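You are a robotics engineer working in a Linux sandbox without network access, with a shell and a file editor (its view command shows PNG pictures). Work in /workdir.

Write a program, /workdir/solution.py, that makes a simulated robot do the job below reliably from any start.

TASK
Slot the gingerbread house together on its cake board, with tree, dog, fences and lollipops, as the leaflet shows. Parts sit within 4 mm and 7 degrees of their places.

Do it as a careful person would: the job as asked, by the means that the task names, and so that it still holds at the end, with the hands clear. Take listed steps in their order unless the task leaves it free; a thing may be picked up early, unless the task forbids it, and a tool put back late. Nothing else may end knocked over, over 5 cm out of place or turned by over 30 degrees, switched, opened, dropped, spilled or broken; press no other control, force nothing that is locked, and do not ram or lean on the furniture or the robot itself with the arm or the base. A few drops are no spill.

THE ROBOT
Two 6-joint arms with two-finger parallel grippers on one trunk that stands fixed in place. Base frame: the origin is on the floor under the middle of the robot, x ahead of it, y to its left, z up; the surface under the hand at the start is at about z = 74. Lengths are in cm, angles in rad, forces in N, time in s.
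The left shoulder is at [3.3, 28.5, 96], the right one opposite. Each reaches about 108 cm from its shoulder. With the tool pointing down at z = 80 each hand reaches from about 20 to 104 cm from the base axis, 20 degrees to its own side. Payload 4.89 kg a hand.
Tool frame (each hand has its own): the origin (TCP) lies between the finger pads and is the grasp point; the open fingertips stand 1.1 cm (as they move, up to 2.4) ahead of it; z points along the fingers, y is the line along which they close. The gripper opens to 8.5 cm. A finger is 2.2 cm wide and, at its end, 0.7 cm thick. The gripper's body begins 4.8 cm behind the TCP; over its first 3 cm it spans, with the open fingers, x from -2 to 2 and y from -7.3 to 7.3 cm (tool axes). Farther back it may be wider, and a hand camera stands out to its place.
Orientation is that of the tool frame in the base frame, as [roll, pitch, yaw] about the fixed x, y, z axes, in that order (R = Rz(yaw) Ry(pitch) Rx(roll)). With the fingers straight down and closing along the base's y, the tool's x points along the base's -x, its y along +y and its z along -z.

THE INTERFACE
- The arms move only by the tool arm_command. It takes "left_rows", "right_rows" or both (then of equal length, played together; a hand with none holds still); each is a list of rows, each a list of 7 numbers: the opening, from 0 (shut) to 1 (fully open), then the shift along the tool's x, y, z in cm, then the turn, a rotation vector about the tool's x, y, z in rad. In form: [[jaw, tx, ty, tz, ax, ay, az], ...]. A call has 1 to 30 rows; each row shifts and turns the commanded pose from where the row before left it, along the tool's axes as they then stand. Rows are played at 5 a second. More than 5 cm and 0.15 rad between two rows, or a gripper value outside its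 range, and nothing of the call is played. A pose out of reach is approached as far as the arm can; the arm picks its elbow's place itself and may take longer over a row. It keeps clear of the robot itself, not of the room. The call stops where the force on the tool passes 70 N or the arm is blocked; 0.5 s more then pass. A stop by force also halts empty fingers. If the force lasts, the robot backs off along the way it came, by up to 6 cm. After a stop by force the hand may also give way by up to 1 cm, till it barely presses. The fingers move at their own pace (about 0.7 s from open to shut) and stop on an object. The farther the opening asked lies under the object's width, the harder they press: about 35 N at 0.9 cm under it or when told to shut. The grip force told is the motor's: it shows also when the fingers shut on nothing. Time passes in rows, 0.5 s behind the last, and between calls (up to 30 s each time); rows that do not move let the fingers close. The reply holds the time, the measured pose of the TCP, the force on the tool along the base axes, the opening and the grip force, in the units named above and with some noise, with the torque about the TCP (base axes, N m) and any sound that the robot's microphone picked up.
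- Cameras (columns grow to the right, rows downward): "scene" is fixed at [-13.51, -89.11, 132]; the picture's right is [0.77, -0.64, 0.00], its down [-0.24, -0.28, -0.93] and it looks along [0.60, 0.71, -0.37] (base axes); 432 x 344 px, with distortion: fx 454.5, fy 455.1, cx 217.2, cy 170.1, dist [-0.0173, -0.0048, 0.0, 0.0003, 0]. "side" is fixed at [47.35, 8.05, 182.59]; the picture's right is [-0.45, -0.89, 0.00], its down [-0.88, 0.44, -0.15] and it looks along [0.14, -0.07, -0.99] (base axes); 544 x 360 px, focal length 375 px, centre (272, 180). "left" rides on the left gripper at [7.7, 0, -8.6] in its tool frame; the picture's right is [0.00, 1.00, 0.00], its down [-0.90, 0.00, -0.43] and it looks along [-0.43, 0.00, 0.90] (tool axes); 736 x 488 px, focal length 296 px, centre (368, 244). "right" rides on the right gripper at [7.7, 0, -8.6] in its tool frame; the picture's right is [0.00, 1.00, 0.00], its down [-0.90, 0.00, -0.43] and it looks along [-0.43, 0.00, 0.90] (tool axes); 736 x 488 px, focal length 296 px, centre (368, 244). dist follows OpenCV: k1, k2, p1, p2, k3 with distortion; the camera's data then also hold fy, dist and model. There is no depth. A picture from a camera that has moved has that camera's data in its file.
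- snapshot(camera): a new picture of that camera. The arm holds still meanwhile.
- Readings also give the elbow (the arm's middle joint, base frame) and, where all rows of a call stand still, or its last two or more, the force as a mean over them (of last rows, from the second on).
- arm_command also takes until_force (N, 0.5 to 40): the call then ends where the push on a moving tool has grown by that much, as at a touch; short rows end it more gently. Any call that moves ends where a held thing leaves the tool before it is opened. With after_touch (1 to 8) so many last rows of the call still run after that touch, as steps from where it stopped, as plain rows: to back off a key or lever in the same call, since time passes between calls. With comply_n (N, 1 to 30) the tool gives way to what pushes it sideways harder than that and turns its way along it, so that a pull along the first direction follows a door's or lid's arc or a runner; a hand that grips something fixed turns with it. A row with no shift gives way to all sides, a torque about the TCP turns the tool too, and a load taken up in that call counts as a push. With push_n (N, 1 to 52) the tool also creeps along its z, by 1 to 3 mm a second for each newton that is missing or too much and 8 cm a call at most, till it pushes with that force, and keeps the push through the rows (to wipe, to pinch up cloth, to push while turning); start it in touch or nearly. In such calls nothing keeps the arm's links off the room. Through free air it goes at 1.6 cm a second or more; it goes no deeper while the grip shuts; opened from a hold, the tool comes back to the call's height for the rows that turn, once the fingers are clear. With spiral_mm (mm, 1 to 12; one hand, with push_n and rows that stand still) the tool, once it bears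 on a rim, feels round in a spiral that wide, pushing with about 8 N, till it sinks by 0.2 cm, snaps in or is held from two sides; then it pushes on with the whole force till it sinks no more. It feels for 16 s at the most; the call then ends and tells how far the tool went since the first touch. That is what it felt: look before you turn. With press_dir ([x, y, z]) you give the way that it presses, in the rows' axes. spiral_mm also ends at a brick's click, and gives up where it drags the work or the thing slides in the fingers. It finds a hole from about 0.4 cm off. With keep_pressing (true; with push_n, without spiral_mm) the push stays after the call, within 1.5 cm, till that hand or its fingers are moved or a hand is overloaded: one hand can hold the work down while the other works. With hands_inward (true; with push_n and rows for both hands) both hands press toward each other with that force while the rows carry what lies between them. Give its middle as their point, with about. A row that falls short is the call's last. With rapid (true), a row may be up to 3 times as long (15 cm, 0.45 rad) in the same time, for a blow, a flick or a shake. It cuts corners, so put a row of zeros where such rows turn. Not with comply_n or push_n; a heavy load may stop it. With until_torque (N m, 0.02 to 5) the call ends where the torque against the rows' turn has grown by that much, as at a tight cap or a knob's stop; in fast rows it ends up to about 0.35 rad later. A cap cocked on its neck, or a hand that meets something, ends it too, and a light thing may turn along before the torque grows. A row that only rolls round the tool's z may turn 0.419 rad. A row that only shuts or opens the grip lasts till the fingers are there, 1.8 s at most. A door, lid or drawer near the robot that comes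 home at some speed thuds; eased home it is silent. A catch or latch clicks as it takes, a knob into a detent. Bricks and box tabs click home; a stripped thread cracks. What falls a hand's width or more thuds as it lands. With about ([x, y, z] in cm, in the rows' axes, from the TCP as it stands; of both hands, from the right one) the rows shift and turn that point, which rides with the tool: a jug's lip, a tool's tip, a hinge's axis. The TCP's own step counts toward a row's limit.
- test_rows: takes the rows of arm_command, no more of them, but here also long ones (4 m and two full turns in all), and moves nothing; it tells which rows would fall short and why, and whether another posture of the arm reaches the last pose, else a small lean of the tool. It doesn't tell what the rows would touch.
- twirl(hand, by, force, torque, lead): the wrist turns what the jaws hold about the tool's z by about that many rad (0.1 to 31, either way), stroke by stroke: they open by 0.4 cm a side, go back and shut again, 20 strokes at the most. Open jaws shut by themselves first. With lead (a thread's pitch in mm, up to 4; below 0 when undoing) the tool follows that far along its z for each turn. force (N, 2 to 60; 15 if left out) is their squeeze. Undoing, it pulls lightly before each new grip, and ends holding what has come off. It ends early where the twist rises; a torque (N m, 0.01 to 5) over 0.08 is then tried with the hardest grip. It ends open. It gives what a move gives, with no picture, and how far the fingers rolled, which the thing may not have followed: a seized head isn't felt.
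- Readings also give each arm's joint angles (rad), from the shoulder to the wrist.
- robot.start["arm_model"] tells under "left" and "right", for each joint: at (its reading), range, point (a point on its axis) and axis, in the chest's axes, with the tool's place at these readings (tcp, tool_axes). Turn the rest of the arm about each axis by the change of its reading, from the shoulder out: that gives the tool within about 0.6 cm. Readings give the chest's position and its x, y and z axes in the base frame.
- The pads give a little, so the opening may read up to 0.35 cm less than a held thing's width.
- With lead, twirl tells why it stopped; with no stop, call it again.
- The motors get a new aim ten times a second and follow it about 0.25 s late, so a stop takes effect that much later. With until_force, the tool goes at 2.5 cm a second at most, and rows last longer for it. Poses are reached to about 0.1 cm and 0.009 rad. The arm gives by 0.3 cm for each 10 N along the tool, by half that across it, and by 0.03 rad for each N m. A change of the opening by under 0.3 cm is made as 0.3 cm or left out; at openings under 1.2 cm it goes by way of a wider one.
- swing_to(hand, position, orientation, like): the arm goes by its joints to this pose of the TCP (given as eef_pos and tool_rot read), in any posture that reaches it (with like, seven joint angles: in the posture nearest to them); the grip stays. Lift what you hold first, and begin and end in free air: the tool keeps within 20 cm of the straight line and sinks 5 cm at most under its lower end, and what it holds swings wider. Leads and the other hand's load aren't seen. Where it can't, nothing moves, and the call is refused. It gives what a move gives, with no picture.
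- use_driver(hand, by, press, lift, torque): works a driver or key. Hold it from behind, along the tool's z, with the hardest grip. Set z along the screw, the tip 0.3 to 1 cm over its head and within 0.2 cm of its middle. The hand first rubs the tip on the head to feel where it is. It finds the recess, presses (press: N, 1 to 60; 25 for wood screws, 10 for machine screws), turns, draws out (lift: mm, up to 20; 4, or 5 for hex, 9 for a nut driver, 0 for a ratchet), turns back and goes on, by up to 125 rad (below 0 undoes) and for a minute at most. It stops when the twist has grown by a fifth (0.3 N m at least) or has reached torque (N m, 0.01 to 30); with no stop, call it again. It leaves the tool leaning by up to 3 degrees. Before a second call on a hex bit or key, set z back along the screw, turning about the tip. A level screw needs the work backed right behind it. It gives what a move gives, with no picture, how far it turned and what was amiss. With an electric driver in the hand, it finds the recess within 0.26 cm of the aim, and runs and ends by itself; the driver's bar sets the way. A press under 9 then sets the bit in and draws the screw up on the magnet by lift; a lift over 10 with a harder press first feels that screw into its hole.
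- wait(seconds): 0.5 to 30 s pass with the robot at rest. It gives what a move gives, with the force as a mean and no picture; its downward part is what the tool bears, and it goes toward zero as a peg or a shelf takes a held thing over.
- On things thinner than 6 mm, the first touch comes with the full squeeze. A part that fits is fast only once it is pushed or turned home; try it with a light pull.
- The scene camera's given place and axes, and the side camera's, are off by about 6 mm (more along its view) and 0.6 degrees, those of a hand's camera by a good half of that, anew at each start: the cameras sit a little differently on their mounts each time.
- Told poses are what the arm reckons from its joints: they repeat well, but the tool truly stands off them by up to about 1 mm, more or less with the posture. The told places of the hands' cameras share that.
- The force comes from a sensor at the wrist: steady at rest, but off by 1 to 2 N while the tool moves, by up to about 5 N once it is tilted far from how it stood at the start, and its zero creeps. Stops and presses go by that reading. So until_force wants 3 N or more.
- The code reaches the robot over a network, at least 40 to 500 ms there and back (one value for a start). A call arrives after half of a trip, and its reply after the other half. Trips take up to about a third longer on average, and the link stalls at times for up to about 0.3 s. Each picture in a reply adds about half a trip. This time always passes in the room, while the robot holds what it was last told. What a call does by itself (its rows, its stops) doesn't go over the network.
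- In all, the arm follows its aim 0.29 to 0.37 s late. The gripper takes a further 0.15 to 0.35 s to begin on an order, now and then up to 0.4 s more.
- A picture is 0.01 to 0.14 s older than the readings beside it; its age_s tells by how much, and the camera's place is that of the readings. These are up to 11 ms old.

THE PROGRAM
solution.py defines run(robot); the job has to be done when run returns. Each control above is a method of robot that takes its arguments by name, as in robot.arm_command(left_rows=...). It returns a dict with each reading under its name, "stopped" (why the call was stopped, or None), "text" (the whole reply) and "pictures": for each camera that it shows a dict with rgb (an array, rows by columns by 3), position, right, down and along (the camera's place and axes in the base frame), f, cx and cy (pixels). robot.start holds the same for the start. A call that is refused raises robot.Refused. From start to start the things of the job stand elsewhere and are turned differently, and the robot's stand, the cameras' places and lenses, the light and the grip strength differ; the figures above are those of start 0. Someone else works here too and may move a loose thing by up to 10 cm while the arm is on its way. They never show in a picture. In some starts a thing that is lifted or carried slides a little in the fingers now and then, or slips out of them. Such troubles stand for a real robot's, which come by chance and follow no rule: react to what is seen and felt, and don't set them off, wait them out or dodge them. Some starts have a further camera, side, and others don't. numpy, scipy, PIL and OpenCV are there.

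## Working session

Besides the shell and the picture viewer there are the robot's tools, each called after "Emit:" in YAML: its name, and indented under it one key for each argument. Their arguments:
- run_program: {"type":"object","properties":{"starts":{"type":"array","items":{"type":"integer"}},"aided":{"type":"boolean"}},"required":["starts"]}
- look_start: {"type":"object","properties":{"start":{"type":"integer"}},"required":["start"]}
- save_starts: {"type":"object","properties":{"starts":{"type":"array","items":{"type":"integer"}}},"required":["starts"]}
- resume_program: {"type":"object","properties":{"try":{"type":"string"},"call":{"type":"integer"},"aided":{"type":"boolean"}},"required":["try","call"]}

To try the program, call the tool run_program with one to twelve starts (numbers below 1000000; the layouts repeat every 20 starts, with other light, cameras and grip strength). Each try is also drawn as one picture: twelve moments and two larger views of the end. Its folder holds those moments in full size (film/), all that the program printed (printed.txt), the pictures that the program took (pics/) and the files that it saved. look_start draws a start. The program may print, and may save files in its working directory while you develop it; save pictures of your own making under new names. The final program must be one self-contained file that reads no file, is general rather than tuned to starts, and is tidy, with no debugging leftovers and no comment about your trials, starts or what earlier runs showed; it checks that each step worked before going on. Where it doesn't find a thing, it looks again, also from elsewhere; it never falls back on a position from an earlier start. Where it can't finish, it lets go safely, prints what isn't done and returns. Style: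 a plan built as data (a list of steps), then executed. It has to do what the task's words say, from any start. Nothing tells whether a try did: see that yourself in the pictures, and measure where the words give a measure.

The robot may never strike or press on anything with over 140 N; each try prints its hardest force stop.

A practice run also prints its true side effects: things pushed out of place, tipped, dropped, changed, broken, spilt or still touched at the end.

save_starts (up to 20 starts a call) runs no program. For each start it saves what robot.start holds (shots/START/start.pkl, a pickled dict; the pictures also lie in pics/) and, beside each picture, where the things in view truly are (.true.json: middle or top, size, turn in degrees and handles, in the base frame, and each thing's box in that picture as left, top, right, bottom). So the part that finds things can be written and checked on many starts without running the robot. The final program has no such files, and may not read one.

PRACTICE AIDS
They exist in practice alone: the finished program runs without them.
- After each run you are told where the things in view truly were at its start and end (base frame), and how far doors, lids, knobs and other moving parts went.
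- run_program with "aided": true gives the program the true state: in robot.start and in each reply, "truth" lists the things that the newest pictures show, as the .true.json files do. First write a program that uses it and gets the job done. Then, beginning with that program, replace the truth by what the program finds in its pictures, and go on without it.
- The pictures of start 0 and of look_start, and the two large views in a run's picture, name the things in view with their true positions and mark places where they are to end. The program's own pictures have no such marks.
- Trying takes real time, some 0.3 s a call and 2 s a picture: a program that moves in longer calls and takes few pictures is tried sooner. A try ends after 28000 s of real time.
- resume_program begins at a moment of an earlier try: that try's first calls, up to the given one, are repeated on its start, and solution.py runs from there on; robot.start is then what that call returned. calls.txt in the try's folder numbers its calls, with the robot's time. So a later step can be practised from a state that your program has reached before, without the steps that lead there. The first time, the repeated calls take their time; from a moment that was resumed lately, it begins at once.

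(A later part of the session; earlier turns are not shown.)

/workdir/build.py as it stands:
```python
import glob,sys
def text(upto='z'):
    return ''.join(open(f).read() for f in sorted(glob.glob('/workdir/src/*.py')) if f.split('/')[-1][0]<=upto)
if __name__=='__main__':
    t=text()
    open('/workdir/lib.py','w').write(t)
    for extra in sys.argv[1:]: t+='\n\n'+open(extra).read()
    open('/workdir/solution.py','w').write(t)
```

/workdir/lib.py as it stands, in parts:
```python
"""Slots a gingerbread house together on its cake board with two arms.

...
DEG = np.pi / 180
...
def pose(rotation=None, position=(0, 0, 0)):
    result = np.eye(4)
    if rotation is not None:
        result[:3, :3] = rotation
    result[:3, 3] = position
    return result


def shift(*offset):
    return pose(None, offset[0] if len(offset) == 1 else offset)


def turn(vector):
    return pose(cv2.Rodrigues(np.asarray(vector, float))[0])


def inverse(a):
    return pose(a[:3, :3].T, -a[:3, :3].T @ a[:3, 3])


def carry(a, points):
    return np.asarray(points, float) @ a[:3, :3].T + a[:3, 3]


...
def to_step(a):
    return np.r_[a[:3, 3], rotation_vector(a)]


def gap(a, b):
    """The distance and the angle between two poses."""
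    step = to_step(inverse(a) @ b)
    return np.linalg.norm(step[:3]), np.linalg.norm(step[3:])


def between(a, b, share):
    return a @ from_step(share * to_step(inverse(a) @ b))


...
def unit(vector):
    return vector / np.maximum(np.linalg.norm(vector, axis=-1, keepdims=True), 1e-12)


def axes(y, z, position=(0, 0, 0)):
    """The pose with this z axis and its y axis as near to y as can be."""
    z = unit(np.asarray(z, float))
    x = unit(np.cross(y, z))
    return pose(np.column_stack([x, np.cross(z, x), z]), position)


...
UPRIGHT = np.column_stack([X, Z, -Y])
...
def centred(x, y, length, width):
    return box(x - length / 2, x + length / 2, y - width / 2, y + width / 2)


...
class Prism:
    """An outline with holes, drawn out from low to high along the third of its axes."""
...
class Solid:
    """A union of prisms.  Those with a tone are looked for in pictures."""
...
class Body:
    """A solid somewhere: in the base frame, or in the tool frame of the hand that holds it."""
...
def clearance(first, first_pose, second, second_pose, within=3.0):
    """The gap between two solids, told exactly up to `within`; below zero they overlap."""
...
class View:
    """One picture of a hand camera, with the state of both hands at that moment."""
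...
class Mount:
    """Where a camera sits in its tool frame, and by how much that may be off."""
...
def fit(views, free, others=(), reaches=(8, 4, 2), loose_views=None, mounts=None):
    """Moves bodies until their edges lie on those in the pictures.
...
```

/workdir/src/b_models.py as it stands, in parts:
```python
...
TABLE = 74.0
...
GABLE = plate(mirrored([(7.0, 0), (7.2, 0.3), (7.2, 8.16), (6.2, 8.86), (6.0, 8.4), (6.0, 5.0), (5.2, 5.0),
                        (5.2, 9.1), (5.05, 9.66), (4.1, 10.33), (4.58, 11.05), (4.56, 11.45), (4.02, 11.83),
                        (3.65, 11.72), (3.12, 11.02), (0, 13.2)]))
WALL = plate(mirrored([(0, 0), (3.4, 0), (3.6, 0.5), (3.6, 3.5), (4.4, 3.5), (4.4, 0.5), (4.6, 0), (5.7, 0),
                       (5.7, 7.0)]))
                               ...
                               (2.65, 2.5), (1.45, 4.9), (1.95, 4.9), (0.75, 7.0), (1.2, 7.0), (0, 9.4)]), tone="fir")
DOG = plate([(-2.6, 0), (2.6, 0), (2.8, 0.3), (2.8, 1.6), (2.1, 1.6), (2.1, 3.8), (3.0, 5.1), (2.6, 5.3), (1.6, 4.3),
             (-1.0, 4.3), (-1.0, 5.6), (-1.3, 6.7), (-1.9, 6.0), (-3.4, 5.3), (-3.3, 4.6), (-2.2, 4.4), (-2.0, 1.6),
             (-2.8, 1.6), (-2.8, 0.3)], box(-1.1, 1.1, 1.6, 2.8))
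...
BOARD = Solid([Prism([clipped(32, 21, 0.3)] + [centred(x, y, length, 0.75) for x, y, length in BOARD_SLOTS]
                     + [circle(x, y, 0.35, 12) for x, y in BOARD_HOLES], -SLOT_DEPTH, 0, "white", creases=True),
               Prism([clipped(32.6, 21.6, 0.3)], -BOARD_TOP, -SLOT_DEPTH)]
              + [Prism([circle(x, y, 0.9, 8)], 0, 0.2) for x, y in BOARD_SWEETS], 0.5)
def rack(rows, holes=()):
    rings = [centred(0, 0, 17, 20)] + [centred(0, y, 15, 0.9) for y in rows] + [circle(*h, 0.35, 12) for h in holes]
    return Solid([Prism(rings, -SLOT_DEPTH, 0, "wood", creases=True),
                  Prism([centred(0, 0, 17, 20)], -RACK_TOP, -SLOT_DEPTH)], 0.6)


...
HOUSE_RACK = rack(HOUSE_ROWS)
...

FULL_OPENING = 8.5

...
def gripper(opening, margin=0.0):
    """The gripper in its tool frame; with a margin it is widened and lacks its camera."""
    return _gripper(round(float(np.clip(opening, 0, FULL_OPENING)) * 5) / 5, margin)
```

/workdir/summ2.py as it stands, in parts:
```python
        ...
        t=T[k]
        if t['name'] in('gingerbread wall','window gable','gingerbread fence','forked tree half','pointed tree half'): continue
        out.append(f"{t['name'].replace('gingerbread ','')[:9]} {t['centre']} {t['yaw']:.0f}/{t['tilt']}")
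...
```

View /workdir/pics/a.png

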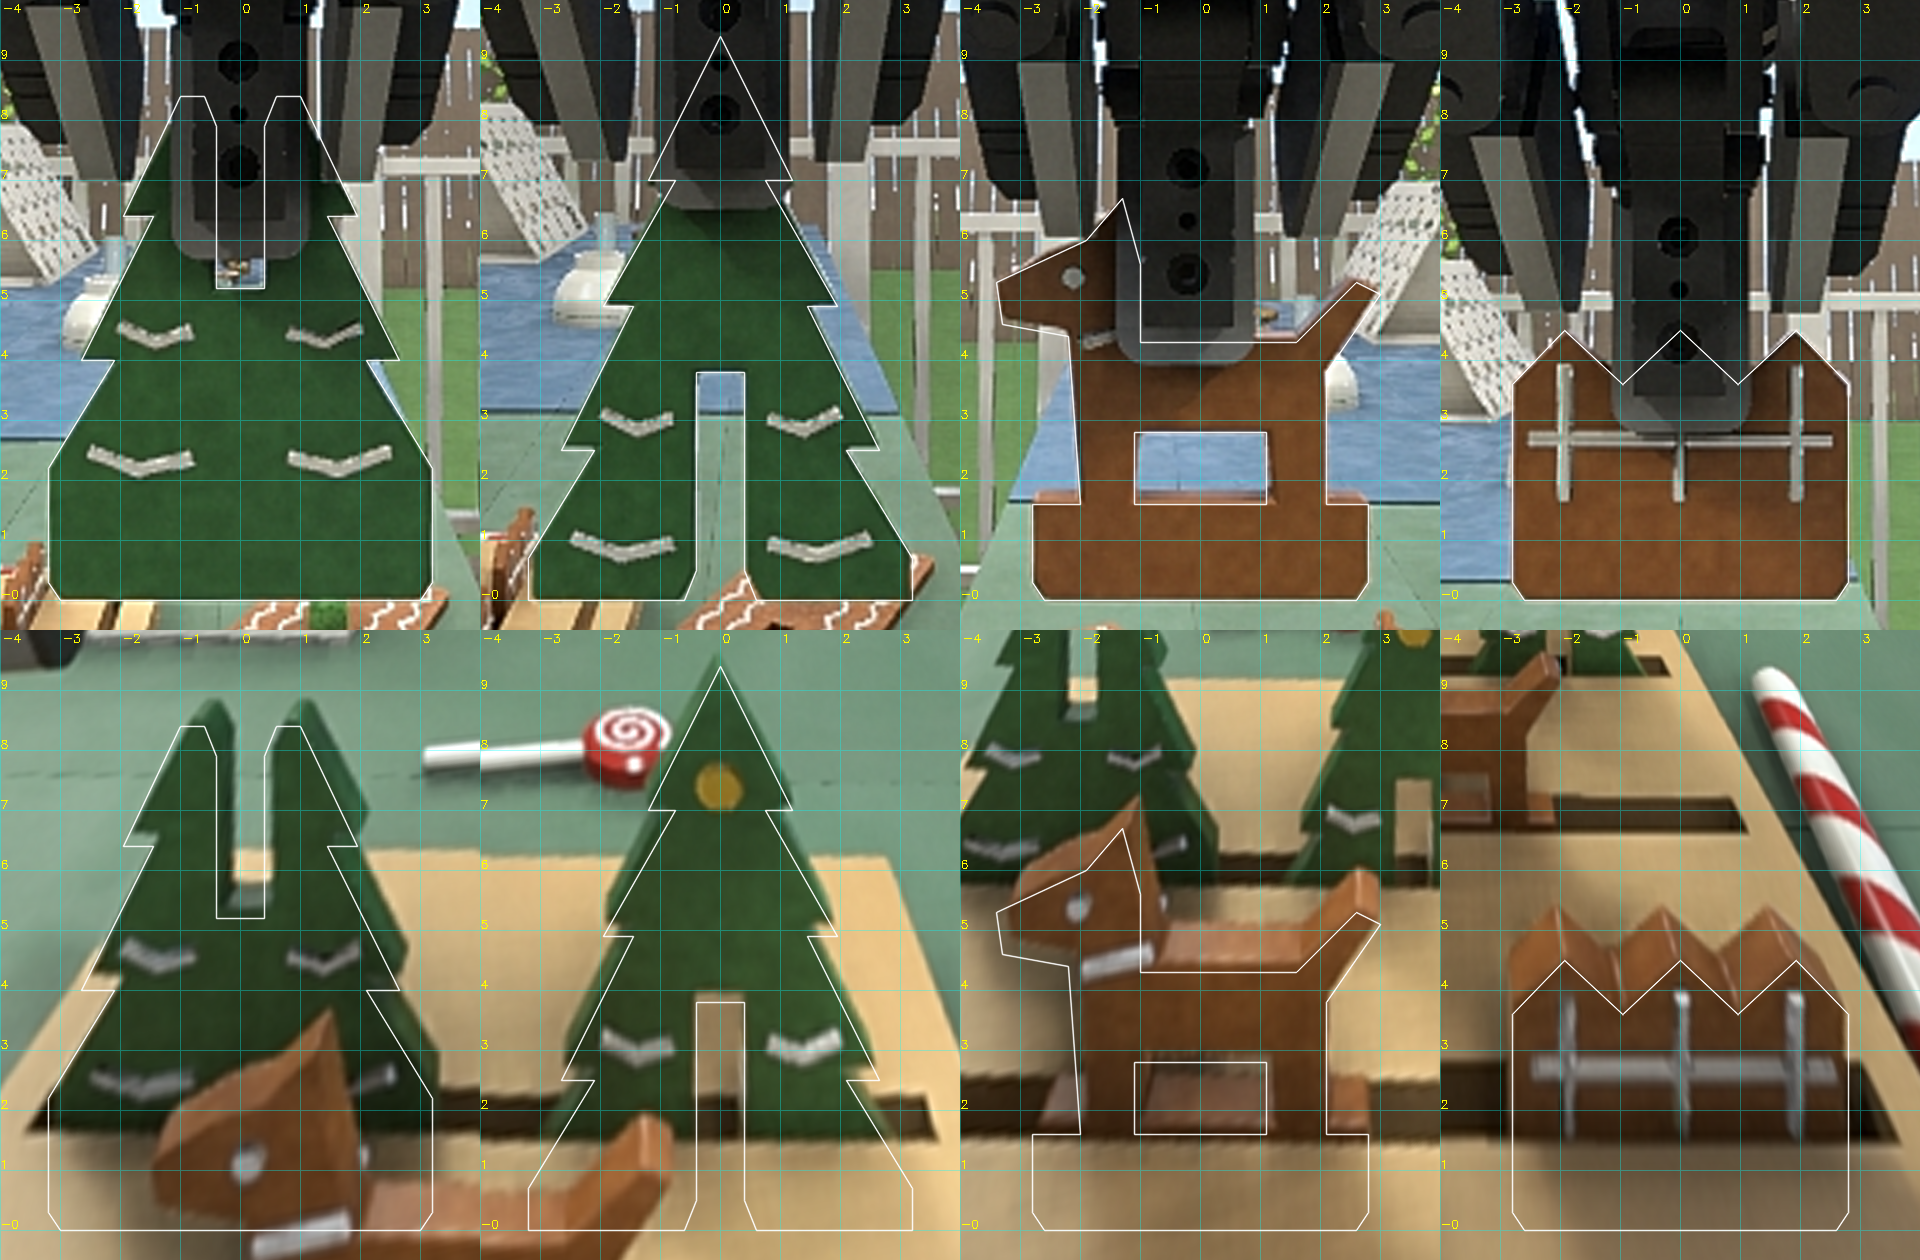

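```bash
cd /workdir; python3 - <<'E'
s=open('src/b_models.py').read()
s=s.replace("centred(0, y, 15, 0.9)","centred(0, y, 15.1, 0.82)")
s=s.replace("""(1.6, 4.3),
             (-1.0, 4.3), (-1.0, 5.6), (-1.3, 6.7), (-1.9, 6.0), (-3.4, 5.3), (-3.3, 4.6), (-2.2, 4.4), (-2.0, 1.6),""","""(1.7, 4.4),
             (-0.8, 4.4), (-0.95, 5.6), (-1.3, 6.7), (-1.9, 6.0), (-3.4, 5.3), (-3.3, 4.6), (-2.2, 4.4), (-2.0, 1.6),""").replace("(2.1, 1.6), (2.1, 3.8)","(2.0, 1.6), (2.1, 3.8)")
s=s.replace("FULL_OPENING = 8.5","""LEAFLET_LEAN = 30 * DEG
LEAFLET = Solid([Prism([[(0, 0), (19.3, 0), (16.0, 26.5), (14.5, 26.5)]], -21, 21, None, UPRIGHT)], 0.7)

FULL_OPENING = 8.5""")
open('src/b_models.py','w').write(s)
E
cat > src/d_motion.py <<'E'


# ----------------------------------------------------------------- motion

HANDS = ("left", "right")
DOWN = pose(np.diag([-1.0, 1.0, -1.0]))


class Trouble(Exception):
    """A step didn't work out."""


def other(hand):
    return HANDS[hand == "left"]


def from_reading(position, angles):
    roll, pitch, yaw = angles
    return shift(position) @ turn(yaw * Z) @ turn(pitch * Y) @ turn(roll * X)


class Arm:
    """The kinematics of one arm, elbow up.

    A posture is: pan, the upper arm's lean, the elbow's bend, the lean of the
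    wrist's link, the tool's angle to the shoulder's axis, and the tool's roll.
    """

    def __init__(self, model, chest):
        base, shoulder, _, elbow, wrist, knuckle, flange = np.array(model["point"]) + chest
        tool_z = np.array(model["axis"][6]) * np.sign(np.array(model["axis"][6]) @ (model["tcp"] + chest - flange))
        side = unit(np.array(model["axis"][1]))
        self.base = base
        self.upper_offset, self.fore_offset, self.wrist_offset = (np.array([shoulder, elbow, knuckle]) - base) @ side
        self.upper = np.linalg.norm(np.cross(elbow - shoulder, side))
        self.fore = np.linalg.norm(np.cross(wrist - elbow, side))
        self.link = np.linalg.norm(np.cross(flange - knuckle, tool_z))
        self.hand = (model["tcp"] + chest - knuckle) @ tool_z
        self.ranges = np.array(model["range"])

    def posture(self, tool, strict=True):
        """The posture for a tool pose; None where that is out of reach or too near a limit."""
        tool_z = tool[:3, 2]
        centre = tool[:3, 3] - self.hand * tool_z - self.base
        pan = np.arctan2(centre[1], centre[0]) - np.arcsin(np.clip(self.wrist_offset / np.hypot(*centre[:2]), -1, 1))
        out, side = np.array([np.cos(pan), np.sin(pan), 0]), np.array([-np.sin(pan), np.cos(pan), 0])
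        link_axis = unit(np.cross(tool_z, side))
        radial, height = (centre - self.link * link_axis) @ out, centre[2] - self.link * link_axis[2]
        cosine = (radial ** 2 + height ** 2 - self.upper ** 2 - self.fore ** 2) / (2 * self.upper * self.fore)
        bend = np.arccos(np.clip(cosine, -1, 1))
        lean = np.arctan2(radial, height) - np.arctan2(self.fore * np.sin(bend), self.upper + self.fore * np.cos(bend))
        roll = np.arctan2(np.cross(link_axis, -tool[:3, 0]) @ tool_z, -link_axis @ tool[:3, 0])
        result = np.array([pan, lean, bend, np.arctan2(link_axis @ out, link_axis[2]), np.arccos(tool_z @ side), roll])
        return result if not strict or self.allows(result) else None

    def allows(self, posture):
        _, lean, bend, link_lean, tool_angle, roll = posture
        wrist = lean + bend + np.pi / 2 - link_lean
        return (0.3 < bend < self.ranges[3][1] - 0.25 and self.ranges[1][0] + 0.2 < lean < self.ranges[1][1] - 0.2
                and 0.1 < wrist < 3.4 and np.sin(tool_angle) > 0.4 and abs(roll) < self.ranges[6][1] - 0.1)

    def _chain(self, posture):
        pan, lean, bend, link_lean, tool_angle, _ = posture
        out, side = np.array([np.cos(pan), np.sin(pan), 0]), np.array([-np.sin(pan), np.cos(pan), 0])
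        upper, fore, link_axis = (np.sin(a) * out + np.cos(a) * Z for a in (lean, lean + bend, link_lean))
        elbow = self.base + self.upper * upper
        tool_z = np.cos(tool_angle) * side + np.sin(tool_angle) * np.cross(side, link_axis)
        return side, elbow, elbow + self.fore * fore, link_axis, tool_z

    def tool(self, posture):
        side, _, wrist, link_axis, tool_z = self._chain(posture)
        position = wrist + self.wrist_offset * side + self.link * link_axis + self.hand * tool_z
        return axes(np.cross(link_axis, tool_z), tool_z, position) @ turn(posture[5] * Z)

    def balls(self, posture):
        """Balls that cover the arm up to the gripper, as rows of centre and radius."""
        side, elbow, wrist, link_axis, tool_z = self._chain(posture)
        knuckle = wrist + self.wrist_offset * side
        centre = knuckle + self.link * link_axis
        inward = np.sign(self.wrist_offset) * side
        rods = [(self.base + self.upper_offset * side, elbow + self.upper_offset * side, 7.0, 6),
                (elbow + self.fore_offset * side, wrist + self.fore_offset * side, 5.2, 9),
                (wrist - 2 * inward, knuckle, 4.8, 4), (knuckle - 2 * link_axis, centre, 4.8, 4),
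                (centre - 2 * tool_z, centre + 9 * tool_z, 4.6, 4)]
        return np.vstack([np.c_[np.linspace(a, b, count), np.full(count, radius)] for a, b, radius, count in rods])


class Rig:
    """The robot and what it knows of the things around it."""

    def __init__(self, robot):
        self.robot = robot
        self.reading = robot.start
        chest = np.array(robot.start["chest position"])
        self.arms = {hand: Arm(robot.start["arm_model"][hand], chest) for hand in HANDS}
        self.aim = {hand: self.tool(hand) for hand in HANDS}
        self.order = {hand: self.opening(hand) for hand in HANDS}
        self.nominal = {hand: inverse(self.tool(hand)) @ self._camera(robot.start["pictures"][hand]) for hand in HANDS}
        self.mounts = {hand: Mount(self.nominal[hand]) for hand in HANDS}
        self.bodies = []

    # readings

    def tool(self, hand):
        return from_reading(self.reading[f"{hand}_eef_pos"], self.reading[f"{hand}_tool_rot"])

    def opening(self, hand):
        return self.reading[f"{hand}_grip_width"]

    def force(self, hand):
        return np.array(self.reading[f"{hand}_contact_force"])

    def where(self, body):
        return body.pose if body.hand is None else self.tool(body.hand) @ body.pose

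    def held(self, hand):
        return [body for body in self.bodies if body.hand == hand]

    @staticmethod
    def _camera(picture):
        return axes(picture["down"], picture["along"], picture["position"])

    def view(self, hand, picture=None):
        picture = picture or self.robot.snapshot(camera=hand)["pictures"][hand]
        tools = {name: self.tool(name) for name in HANDS}
        tools[hand] = self._camera(picture) @ inverse(self.nominal[hand])
        openings = {name: self.opening(name) + 0.2 * bool(self.held(name)) for name in HANDS}
        return View(hand, picture, tools, openings, self.mounts[hand])

    # commands

    def play(self, hand, poses, opening=None, rest=0, **options):
        """Leads the tool through the poses.  Returns False if the robot stopped on the way."""
        if opening is not None:
            self.order[hand] = float(np.clip(opening, 0, FULL_OPENING))
        jaw, rows, last = self.order[hand] / FULL_OPENING, [], self.aim[hand]
        for target in poses:
            distance, angle = gap(last, target)
            count = int(max(distance / 4.5, angle / 0.14)) + 1
            for goal in [between(last, target, (k + 1) / count) for k in range(count)]:
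                rows.append([jaw, *map(float, to_step(inverse(last) @ goal))])
                last = goal
        rows += [[jaw, 0, 0, 0, 0, 0, 0]] * rest
        for first in range(0, len(rows), 30):
            self.reading = self.robot.arm_command(**{f"{hand}_rows": rows[first:first + 30]}, **options)
            if self.reading["stopped"]:
                break
        distance, angle = gap(last, self.tool(hand))
        arrived = not self.reading["stopped"] and distance < 0.6 and angle < 0.05
        self.aim[hand] = last if arrived and "push_n" not in options and "comply_n" not in options else self.tool(hand)
        return arrived

    def line(self, hand, goal, step=3.0, **options):
        """Moves the tool straight to a pose, by so many cm a row."""
        start = self.aim[hand]
        count = int(gap(start, goal)[0] / step) + 1
        return self.play(hand, [between(start, goal, (k + 1) / count) for k in range(count)], **options)

    def set_opening(self, hand, opening):
        self.play(hand, [], opening, rest=5)
        return self.opening(hand)

    def settle(self, hand, goal, points, tolerance, tries=4):
        """Corrects the tool's pose until points that ride with it are within the tolerances of their aims."""
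        for attempt in range(tries + 1):
            error = carry(inverse(goal) @ self.tool(hand), points) - points
            if (np.abs(error) < tolerance).all() or attempt == tries:
                return error
            self.aim[hand] = self.tool(hand)
            self.play(hand, [goal], rest=3)

    # clearances

    def hand_room(self, tool, opening, load=(), ignore=(), within=2.0):
        """The least gap between the things at rest and a gripper at this pose with its load."""
        movers = [(gripper(opening), tool)] + [(solid, tool @ offset) for solid, offset in load]
        room = min(within, min(carry(place, solid.skin)[:, 2].min() for solid, place in movers) - TABLE)
        for body in self.bodies:
            if body.hand is None and body not in ignore:
                for solid, place in movers:
                    room = min(room, clearance(solid, place, body.solid, body.pose, max(room, 0.01)))
        return room

    def _shape(self, hand, posture, load):
        """Balls that cover a whole arm with its gripper and its load."""
        tool = self.arms[hand].tool(posture)
        fingers = np.array([[0, 0, -11, 4.6], [0, 3.5, -6, 3.2], [0, -3.5, -6, 3.2], [0, 3, -0.5, 2.8],
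                            [0, -3, -0.5, 2.8], [8.4, 0, -10.2, 3.3]])
        extra = [np.r_[carry(tool @ offset, solid.middle), solid.radius * 0.85] for solid, offset in load]
        return np.vstack([self.arms[hand].balls(posture), np.c_[carry(tool, fingers[:, :3]), fingers[:, 3]], *extra])

    def load(self, hand):
        return [(body.solid, body.pose) for body in self.held(hand)]

    def arm_room(self, hand, posture):
        """The least gap between the arm's links and the things at rest."""
        balls = self.arms[hand].balls(posture)[6:]
        room = (balls[:, 2] - balls[:, 3]).min() - TABLE
        for body in self.bodies:
            local = carry(inverse(body.pose), balls[:, :3])
            if body.hand is None and np.linalg.norm(local - body.solid.middle, axis=1).min() < body.solid.radius + 9:
                room = min(room, (body.solid.distance(local, 9) - balls[:, 3]).min())
        return room

    def arms_room(self, hand, posture, load=None, opposite=None):
        """The least gap between this arm and the other one."""
        name = other(hand)
        opposite = self.arms[name].posture(self.tool(name), False) if opposite is None else opposite
        a = self._shape(hand, posture, self.load(hand) if load is None else load)
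        b = self._shape(name, opposite, self.load(name))
        return (np.linalg.norm(a[:, None, :3] - b[:, :3], axis=2) - a[:, 3:] - b[:, 3]).min()

    def is_clear(self, hand, posture, room=1.0, opening=None, apart=2.5):
        opening = max(self.order[hand], self.opening(hand)) if opening is None else opening
        return (self.arms_room(hand, posture) > apart and self.arm_room(hand, posture) > 1.5
                and self.hand_room(self.arms[hand].tool(posture), opening, self.load(hand), within=room + 0.1) > room)

    # paths

    def _stretch(self, hand, first, last, pace):
        arm = self.arms[hand]
        distance, _ = gap(arm.tool(first), arm.tool(last))
        change = np.abs(last - first)
        count = int(max(distance / pace, np.linalg.norm([change[0] + change[5], change[3], change[4]]) / 0.12)) + 1
        return [first + (last - first) * (k + 1) / count for k in range(count)]

    def route(self, hand, goal, opening=None):
        """Tool poses that lead to the goal clear of everything, or None."""
        arm, start = self.arms[hand], self.aim[hand]
        first, last = arm.posture(start, False), arm.posture(goal)
        if last is None:
            return None

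        def raised(tool, height):
            for back in (0, 4, 10, 18):
                toward = unit((arm.base - tool[:3, 3]) * (1, 1, 0))
                posture = arm.posture(shift(max(height - tool[2, 3], 0) * Z + back * toward) @ tool)
                if posture is not None:
                    return posture

        low = min(start[2, 3], goal[2, 3])
        plans = [[first, last]]
        plans += [[first, raised(start, low + rise), raised(goal, low + rise), last] for rise in (3, 6, 10, 15, 21, 28)]
        home = arm.posture(self.home(hand))
        plans += [[first, raised(start, height), home, raised(goal, height), last] for height in (low + 6, 104, 112)]
        for stops in plans:
            if any(stop is None for stop in stops):
                continue
            postures = [p for a, b in zip(stops, stops[1:]) if np.abs(a - b).max() > 1e-3
                        for p in self._stretch(hand, a, b, 3.0)]
            tools = [arm.tool(posture) for posture in postures]
            ends = [min(np.linalg.norm(tool[:3, 3] - end[:3, 3]) for end in (start, goal)) for tool in tools]
            order = sorted(range(len(tools) - 1), key=lambda k: (k % 4, k))
            if all(self.is_clear(hand, postures[k], min(2.0, 0.1 + 0.25 * ends[k]), opening,
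                                 min(2.5, 0.5 * ends[k] - 2)) for k in order):
                return tools[:-1] + [goal]
        return None

    def home(self, hand):
        return shift(44, 40 if hand == "left" else -40, 104) @ DOWN

    def travel(self, hand, goal, opening=None, rest=3):
        """Takes the hand to a pose through free air; the other arm makes way if it has to."""
        if max(np.divide(gap(self.aim[hand], self.tool(hand)), (0.15, 0.01))) > 1:
            self.aim[hand] = self.tool(hand)
        posture = self.arms[hand].posture(goal)
        if posture is None:
            raise Trouble(f"the {hand} hand can't reach where it has to go")
        widest = max(self.opening(hand), opening or 0)
        path = self.route(hand, goal, widest) if self.arms_room(hand, posture) > 2 else None
        if path is None and gap(self.aim[other(hand)], self.home(other(hand)))[0] > 1:
            retreat = self.route(other(hand), self.home(other(hand)))
            if retreat:
                self.play(other(hand), retreat)
                path = self.route(hand, goal, widest)
        if path is None:
            raise Trouble(f"the {hand} hand finds no clear way")
        if not self.play(hand, path, opening, rest):
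            raise Trouble(f"the {hand} hand was stopped on its way: {self.reading['stopped']}")

    def viewpoint(self, hand, target, distance, heading, dip):
        """The tool pose whose camera looks at the target along this heading, dipping so far under the level."""
        along = np.array([np.cos(heading) * np.cos(dip), np.sin(heading) * np.cos(dip), -np.sin(dip)])
        right = np.array([-np.sin(heading), np.cos(heading), 0])
        camera = axes(np.cross(along, right), along, target - distance * along) @ turn(-0.1 * X)
        return camera @ inverse(self.nominal[hand])
E
cat > devrun.py <<'E'
import pickle as _pk, time as _tm, os as _os
np.set_printoptions(precision=3,suppress=True,linewidth=170)
_LOG=[]
_oldview=Rig.view
def _view(self,hand,picture=None):
    v=_oldview(self,hand,picture)
    _LOG.append(dict(hand=hand,rgb=v.rgb.astype(np.uint8),f=v.focal,tools=v.tools,openings=v.openings,mount=v.mount.pose.copy(),time=self.reading['time'],
        bodies=[(b.name,b.pose.copy(),b.hand) for b in self.bodies],truth=self.reading.get('truth')))
    v.number=len(_LOG)-1
    return v
Rig.view=_view
def _save():
    for l in _LOG: l['rgb']=cv2.imencode('.png',l['rgb'])[1]
    _pk.dump(_LOG,open('log.pkl','wb'))
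E
cat > exp1.py <<'E'
def run(robot):
    try: main(robot)
    finally: _save()
def truth_pose(t,z): return shift(*t['centre'][:2],z)@turn(t['yaw']*DEG*Z)
def main(robot):
    r=Rig(robot); T=robot.start['truth']; h='left'
    def th(n,i=0): return [t for t in T if t['name']==n][i]
    board=Body(BOARD,truth_pose(th('cake board'),76.5),'board')
    g=[Body(GABLE,truth_pose(th(n),74.5),n) for n in('door gable','window gable')]
    w=[Body(WALL,truth_pose(th('gingerbread wall',i),74.5),'wall%d'%i) for i in(0,1)]
    rk=Body(HOUSE_RACK,g[0].pose@shift(0,-2.5,1.5),'house rack')
    r.bodies=[board,rk]+g+w+[Body(LEAFLET,shift(93.6,8.7,74),'leaflet')]
    print([ (r.arms[k].posture(r.tool(k)), gap(r.arms[k].tool(r.arms[k].posture(r.tool(k))),r.tool(k))) for k in HANDS])
    r.travel('right',r.home('right'))
    V=[]
    for az,el,d in ((0,80,30),(-60,60,25),(-110,85,24),(-30,45,28),(40,65,24)):
        r.travel(h,r.viewpoint(h,board.pose[:3,3],d,az*DEG,el*DEG),rest=4); V.append(r.view(h))
    m=fit(V,{board:[.5,.5,.1,.003,.003,.02]},r.bodies,(16,16,8,4,2),mounts=[(r.mounts[h],[.5]*3+[.01]*3)]); r.mounts[h].margin=.15
    m=fit(V,{board:[.5,.5,.1,.003,.003,.02]},r.bodies,(3,2),{v:[.03]*3+[.0005]*3 for v in V},[(r.mounts[h],[.5]*3+[.01]*3)])
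    print('cal',m[board].share,to_step(board.pose),to_step(inverse(r.nominal[h])@r.mounts[h].pose))
    def do(b,seat,tip,half,entry,near=()):
        best=None
        for flip in(0,1):
            G=shift(0,0,tip+2.35)@DOWN@turn(flip*np.pi*Z)
            for f2 in (0,1):
                S=seat@turn(f2*np.pi*Z)
                a,c=r.arms[h].posture(b.pose@G),r.arms[h].posture(board.pose@S@G)
                if a is None or c is None: continue
                cost=abs(a[5])+abs(c[5])
                if best is None or cost<best[0]: best=(cost,G,S)
        _,G,S=best
        r.travel(h,shift(0,0,4.5)@b.pose@G,2.2); v=r.view(h)
        m=fit([v],{b:[.1,.1,.05,.01,.003,.01]},r.bodies,(4,2)); print(b.name,'pick',m[b].share,to_step(b.pose))
        r.line(h,b.pose@G,1,rest=3); r.settle(h,b.pose@G,np.zeros((1,3)),.05,2); print(r.set_opening(h,0),r.force(h))
        b.pose=inverse(r.tool(h))@b.pose; b.hand=h; print('in hand',to_step(G@b.pose))
        r.line(h,shift(0,0,3)@r.aim[h],1)
        def goal(up): return board.pose@shift(0,0,up)@S@inverse(b.pose)
        r.travel(h,goal(entry+1.0),rest=4); v=r.view(h)
        m=fit([v],{b:[.05,.1,.05,.01,.003,.01],board:[.2,.2,.05,.002,.002,.01],**{n:[.05,.03,.02,.04,.002,.003] for n in near}},r.bodies,(4,2,2))
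        print('hover',m[b].share,m[b].expected,to_step(G@b.pose),m[board].share,to_step(board.pose))
        for n in near: print('  near',m[n].share,to_step(inverse(board.pose)@n.pose))
        pts=carry(b.pose,[[half,0,0],[-half,0,0]])
        r.line(h,goal(entry+.2),.3,rest=3)
        for k in range(4):
            e=r.settle(h,goal(entry+.2),pts,(.03,.015,.1),1); print('  err',e[0],e[1])
            if (np.abs(e)<(.03,.015,.1)).all(): break
        def rep(tag): print('  ',tag,to_step(inverse(board.pose@S)@r.where(b)),r.force(h),r.reading[h+'_wrist_torque'],r.reading['stopped'] and r.reading['stopped'][:40])
        rep('before')
        r.line(h,goal(-.3),.15,until_force=4); rep('down')
        if to_step(inverse(board.pose@S)@r.where(b))[2]>.25:
            r.play(h,[],rest=5,push_n=10,spiral_mm=3); rep('spiral'); print(r.reading['text'].split('chest axes')[1][50:])
        r.play(h,[],rest=3); rep('rest')
        r.set_opening(h,1.4); r.set_opening(h,2.2); b.pose=r.where(b); b.hand=None
        r.line(h,shift(0,0,5)@r.aim[h],1,rest=3); v=r.view(h)
        m=fit([v],{b:[.05,.03,.02,.04,.002,.003],board:[.2,.2,.05,.002,.002,.01]},r.bodies,(6,3,2)); print('after',m[b].share,to_step(inverse(board.pose@S)@b.pose),to_step(board.pose))
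        print([(t['name'],t['centre'],t['tilt']) for t in r.reading['truth'] if 'gable' in t['name'] or 'wall' in t['name'] or 'board' in t['name']])
    do(g[0],shift(6,-1.2,-1.5),9.9,7,1.5)
    do(g[1],shift(6,6.8,-1.5),9.9,7,1.5)
    do(w[0],shift(.4,2.8,0)@turn(np.pi/2*Z),4.5,4,8.1,g)
    do(w[1],shift(11.6,2.8,0)@turn(np.pi/2*Z),4.5,4,8.1,g)
E
python3 build.py devrun.py exp1.py
```

```text
(no output)
```

Emit:
run_program:
  starts: [0]
  aided: true

```text
start 0: the program crashed; ended at 0 s after 1 calls; force stops 0; side effects: none; picture: runs/008_start0/film.png
truly, at the start (base frame, cm): cake board middle [63.7, 10.2, 75.3], turned 9.0 degrees; window gable middle [82.9, 36.2, 81.1], turned -101.0 degrees; door gable middle [78.0, 37.2, 81.1], turned -101.0 degrees; gingerbread wall middle [68.2, 39.0, 78.0], turned -101.0 degrees; gingerbread wall middle [73.1, 38.1, 78.0], turned -101.0 degrees; roof panel middle [50.4, 34.9, 75.3], turned -167.0 degrees; roof panel middle [51.8, -26.2, 75.3], turned 152.0 degrees; peppermint stick middle [69.6, -30.9, 74.7], turned -101.0 degrees; forked tree half middle [74.5, -16.6, 78.7], turned -90.0 degrees; pointed tree half middle [74.5, -24.4, 79.2], turned -90.0 degrees; gingerbread dog middle [70.5, -20.3, 77.8], turned -90.0 degrees; gingerbread fence middle [66.5, -16.6, 76.7], turned -90.0 degrees; gingerbread fence middle [66.5, -24.4, 76.7], turned -90.0 degrees; red lollipop middle [86.7, -20.6, 74.5], turned 9.0 degrees; yellow lollipop middle [73.9, -8.4, 75.0], turned 42.0 degrees; biscuit rack middle [70.5, -20.5, 75.0], turned -90.0 degrees
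truly, at the end (base frame, cm): cake board middle [63.7, 10.2, 75.3], turned 9.0 degrees; window gable middle [82.9, 36.2, 81.1], turned -101.0 degrees; door gable middle [78.0, 37.2, 81.1], turned -101.0 degrees; gingerbread wall middle [68.2, 39.0, 78.0], turned -101.0 degrees; gingerbread wall middle [73.1, 38.1, 78.0], turned -101.0 degrees; roof panel middle [50.4, 34.9, 75.3], turned -167.0 degrees; roof panel middle [51.8, -26.2, 75.3], turned 152.0 degrees; peppermint stick middle [69.6, -30.9, 74.7], turned -101.0 degrees; forked tree half middle [74.5, -16.6, 78.7], turned -90.0 degrees; pointed tree half middle [74.5, -24.4, 79.2], turned -90.0 degrees; gingerbread dog middle [70.5, -20.3, 77.8], turned -90.0 degrees; gingerbread fence middle [66.5, -16.6, 76.7], turned -90.0 degrees; gingerbread fence middle [66.5, -24.4, 76.7], turned -90.0 degrees; red lollipop middle [86.7, -20.6, 74.5], turned 9.0 degrees; yellow lollipop middle [73.9, -8.4, 75.0], turned 42.0 degrees; biscuit rack middle [70.5, -20.5, 75.0], turned -90.0 degrees
[(array([-0.199,  0.221,  1.488,  1.571,  1.57 , -0.198]), (np.float64(1.5888218580782548e-14), np.float64(4.585609273917609e-17))), (array([-0.022, -0.019,  1.856,  1.571,  1.571, -0.022]), (np.float64(1.9131948672901813e-14), np.float64(6.698752302182109e-17)))]
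Traceback (most recent call last):
  File "solution.py", line 934, in run
    try: main(robot)
         ~~~~^^^^^^^
  File "solution.py", line 946, in main
    r.travel('right',r.home('right'))
    ~~~~~~~~^^^^^^^^^^^^^^^^^^^^^^^^^
  File "solution.py", line 906, in travel
    if not self.play(hand, path, opening, rest):
           ~~~~~~~~~^^^^^^^^^^^^^^^^^^^^^^^^^^^
  File "solution.py", line 773, in play
    self.reading = self.robot.arm_command(**{f"{hand}_rows": rows[first:first + 30]}, **options)
                   ~~~~~~~~~~~~~~~~~~~~~~^^^^^^^^^^^^^^^^^^^^^^^^^^^^^^^^^^^^^^^^^^^^^^^^^^^^^^^
Refused: 1.0011764705882353 is not a number from 0 to 1
```

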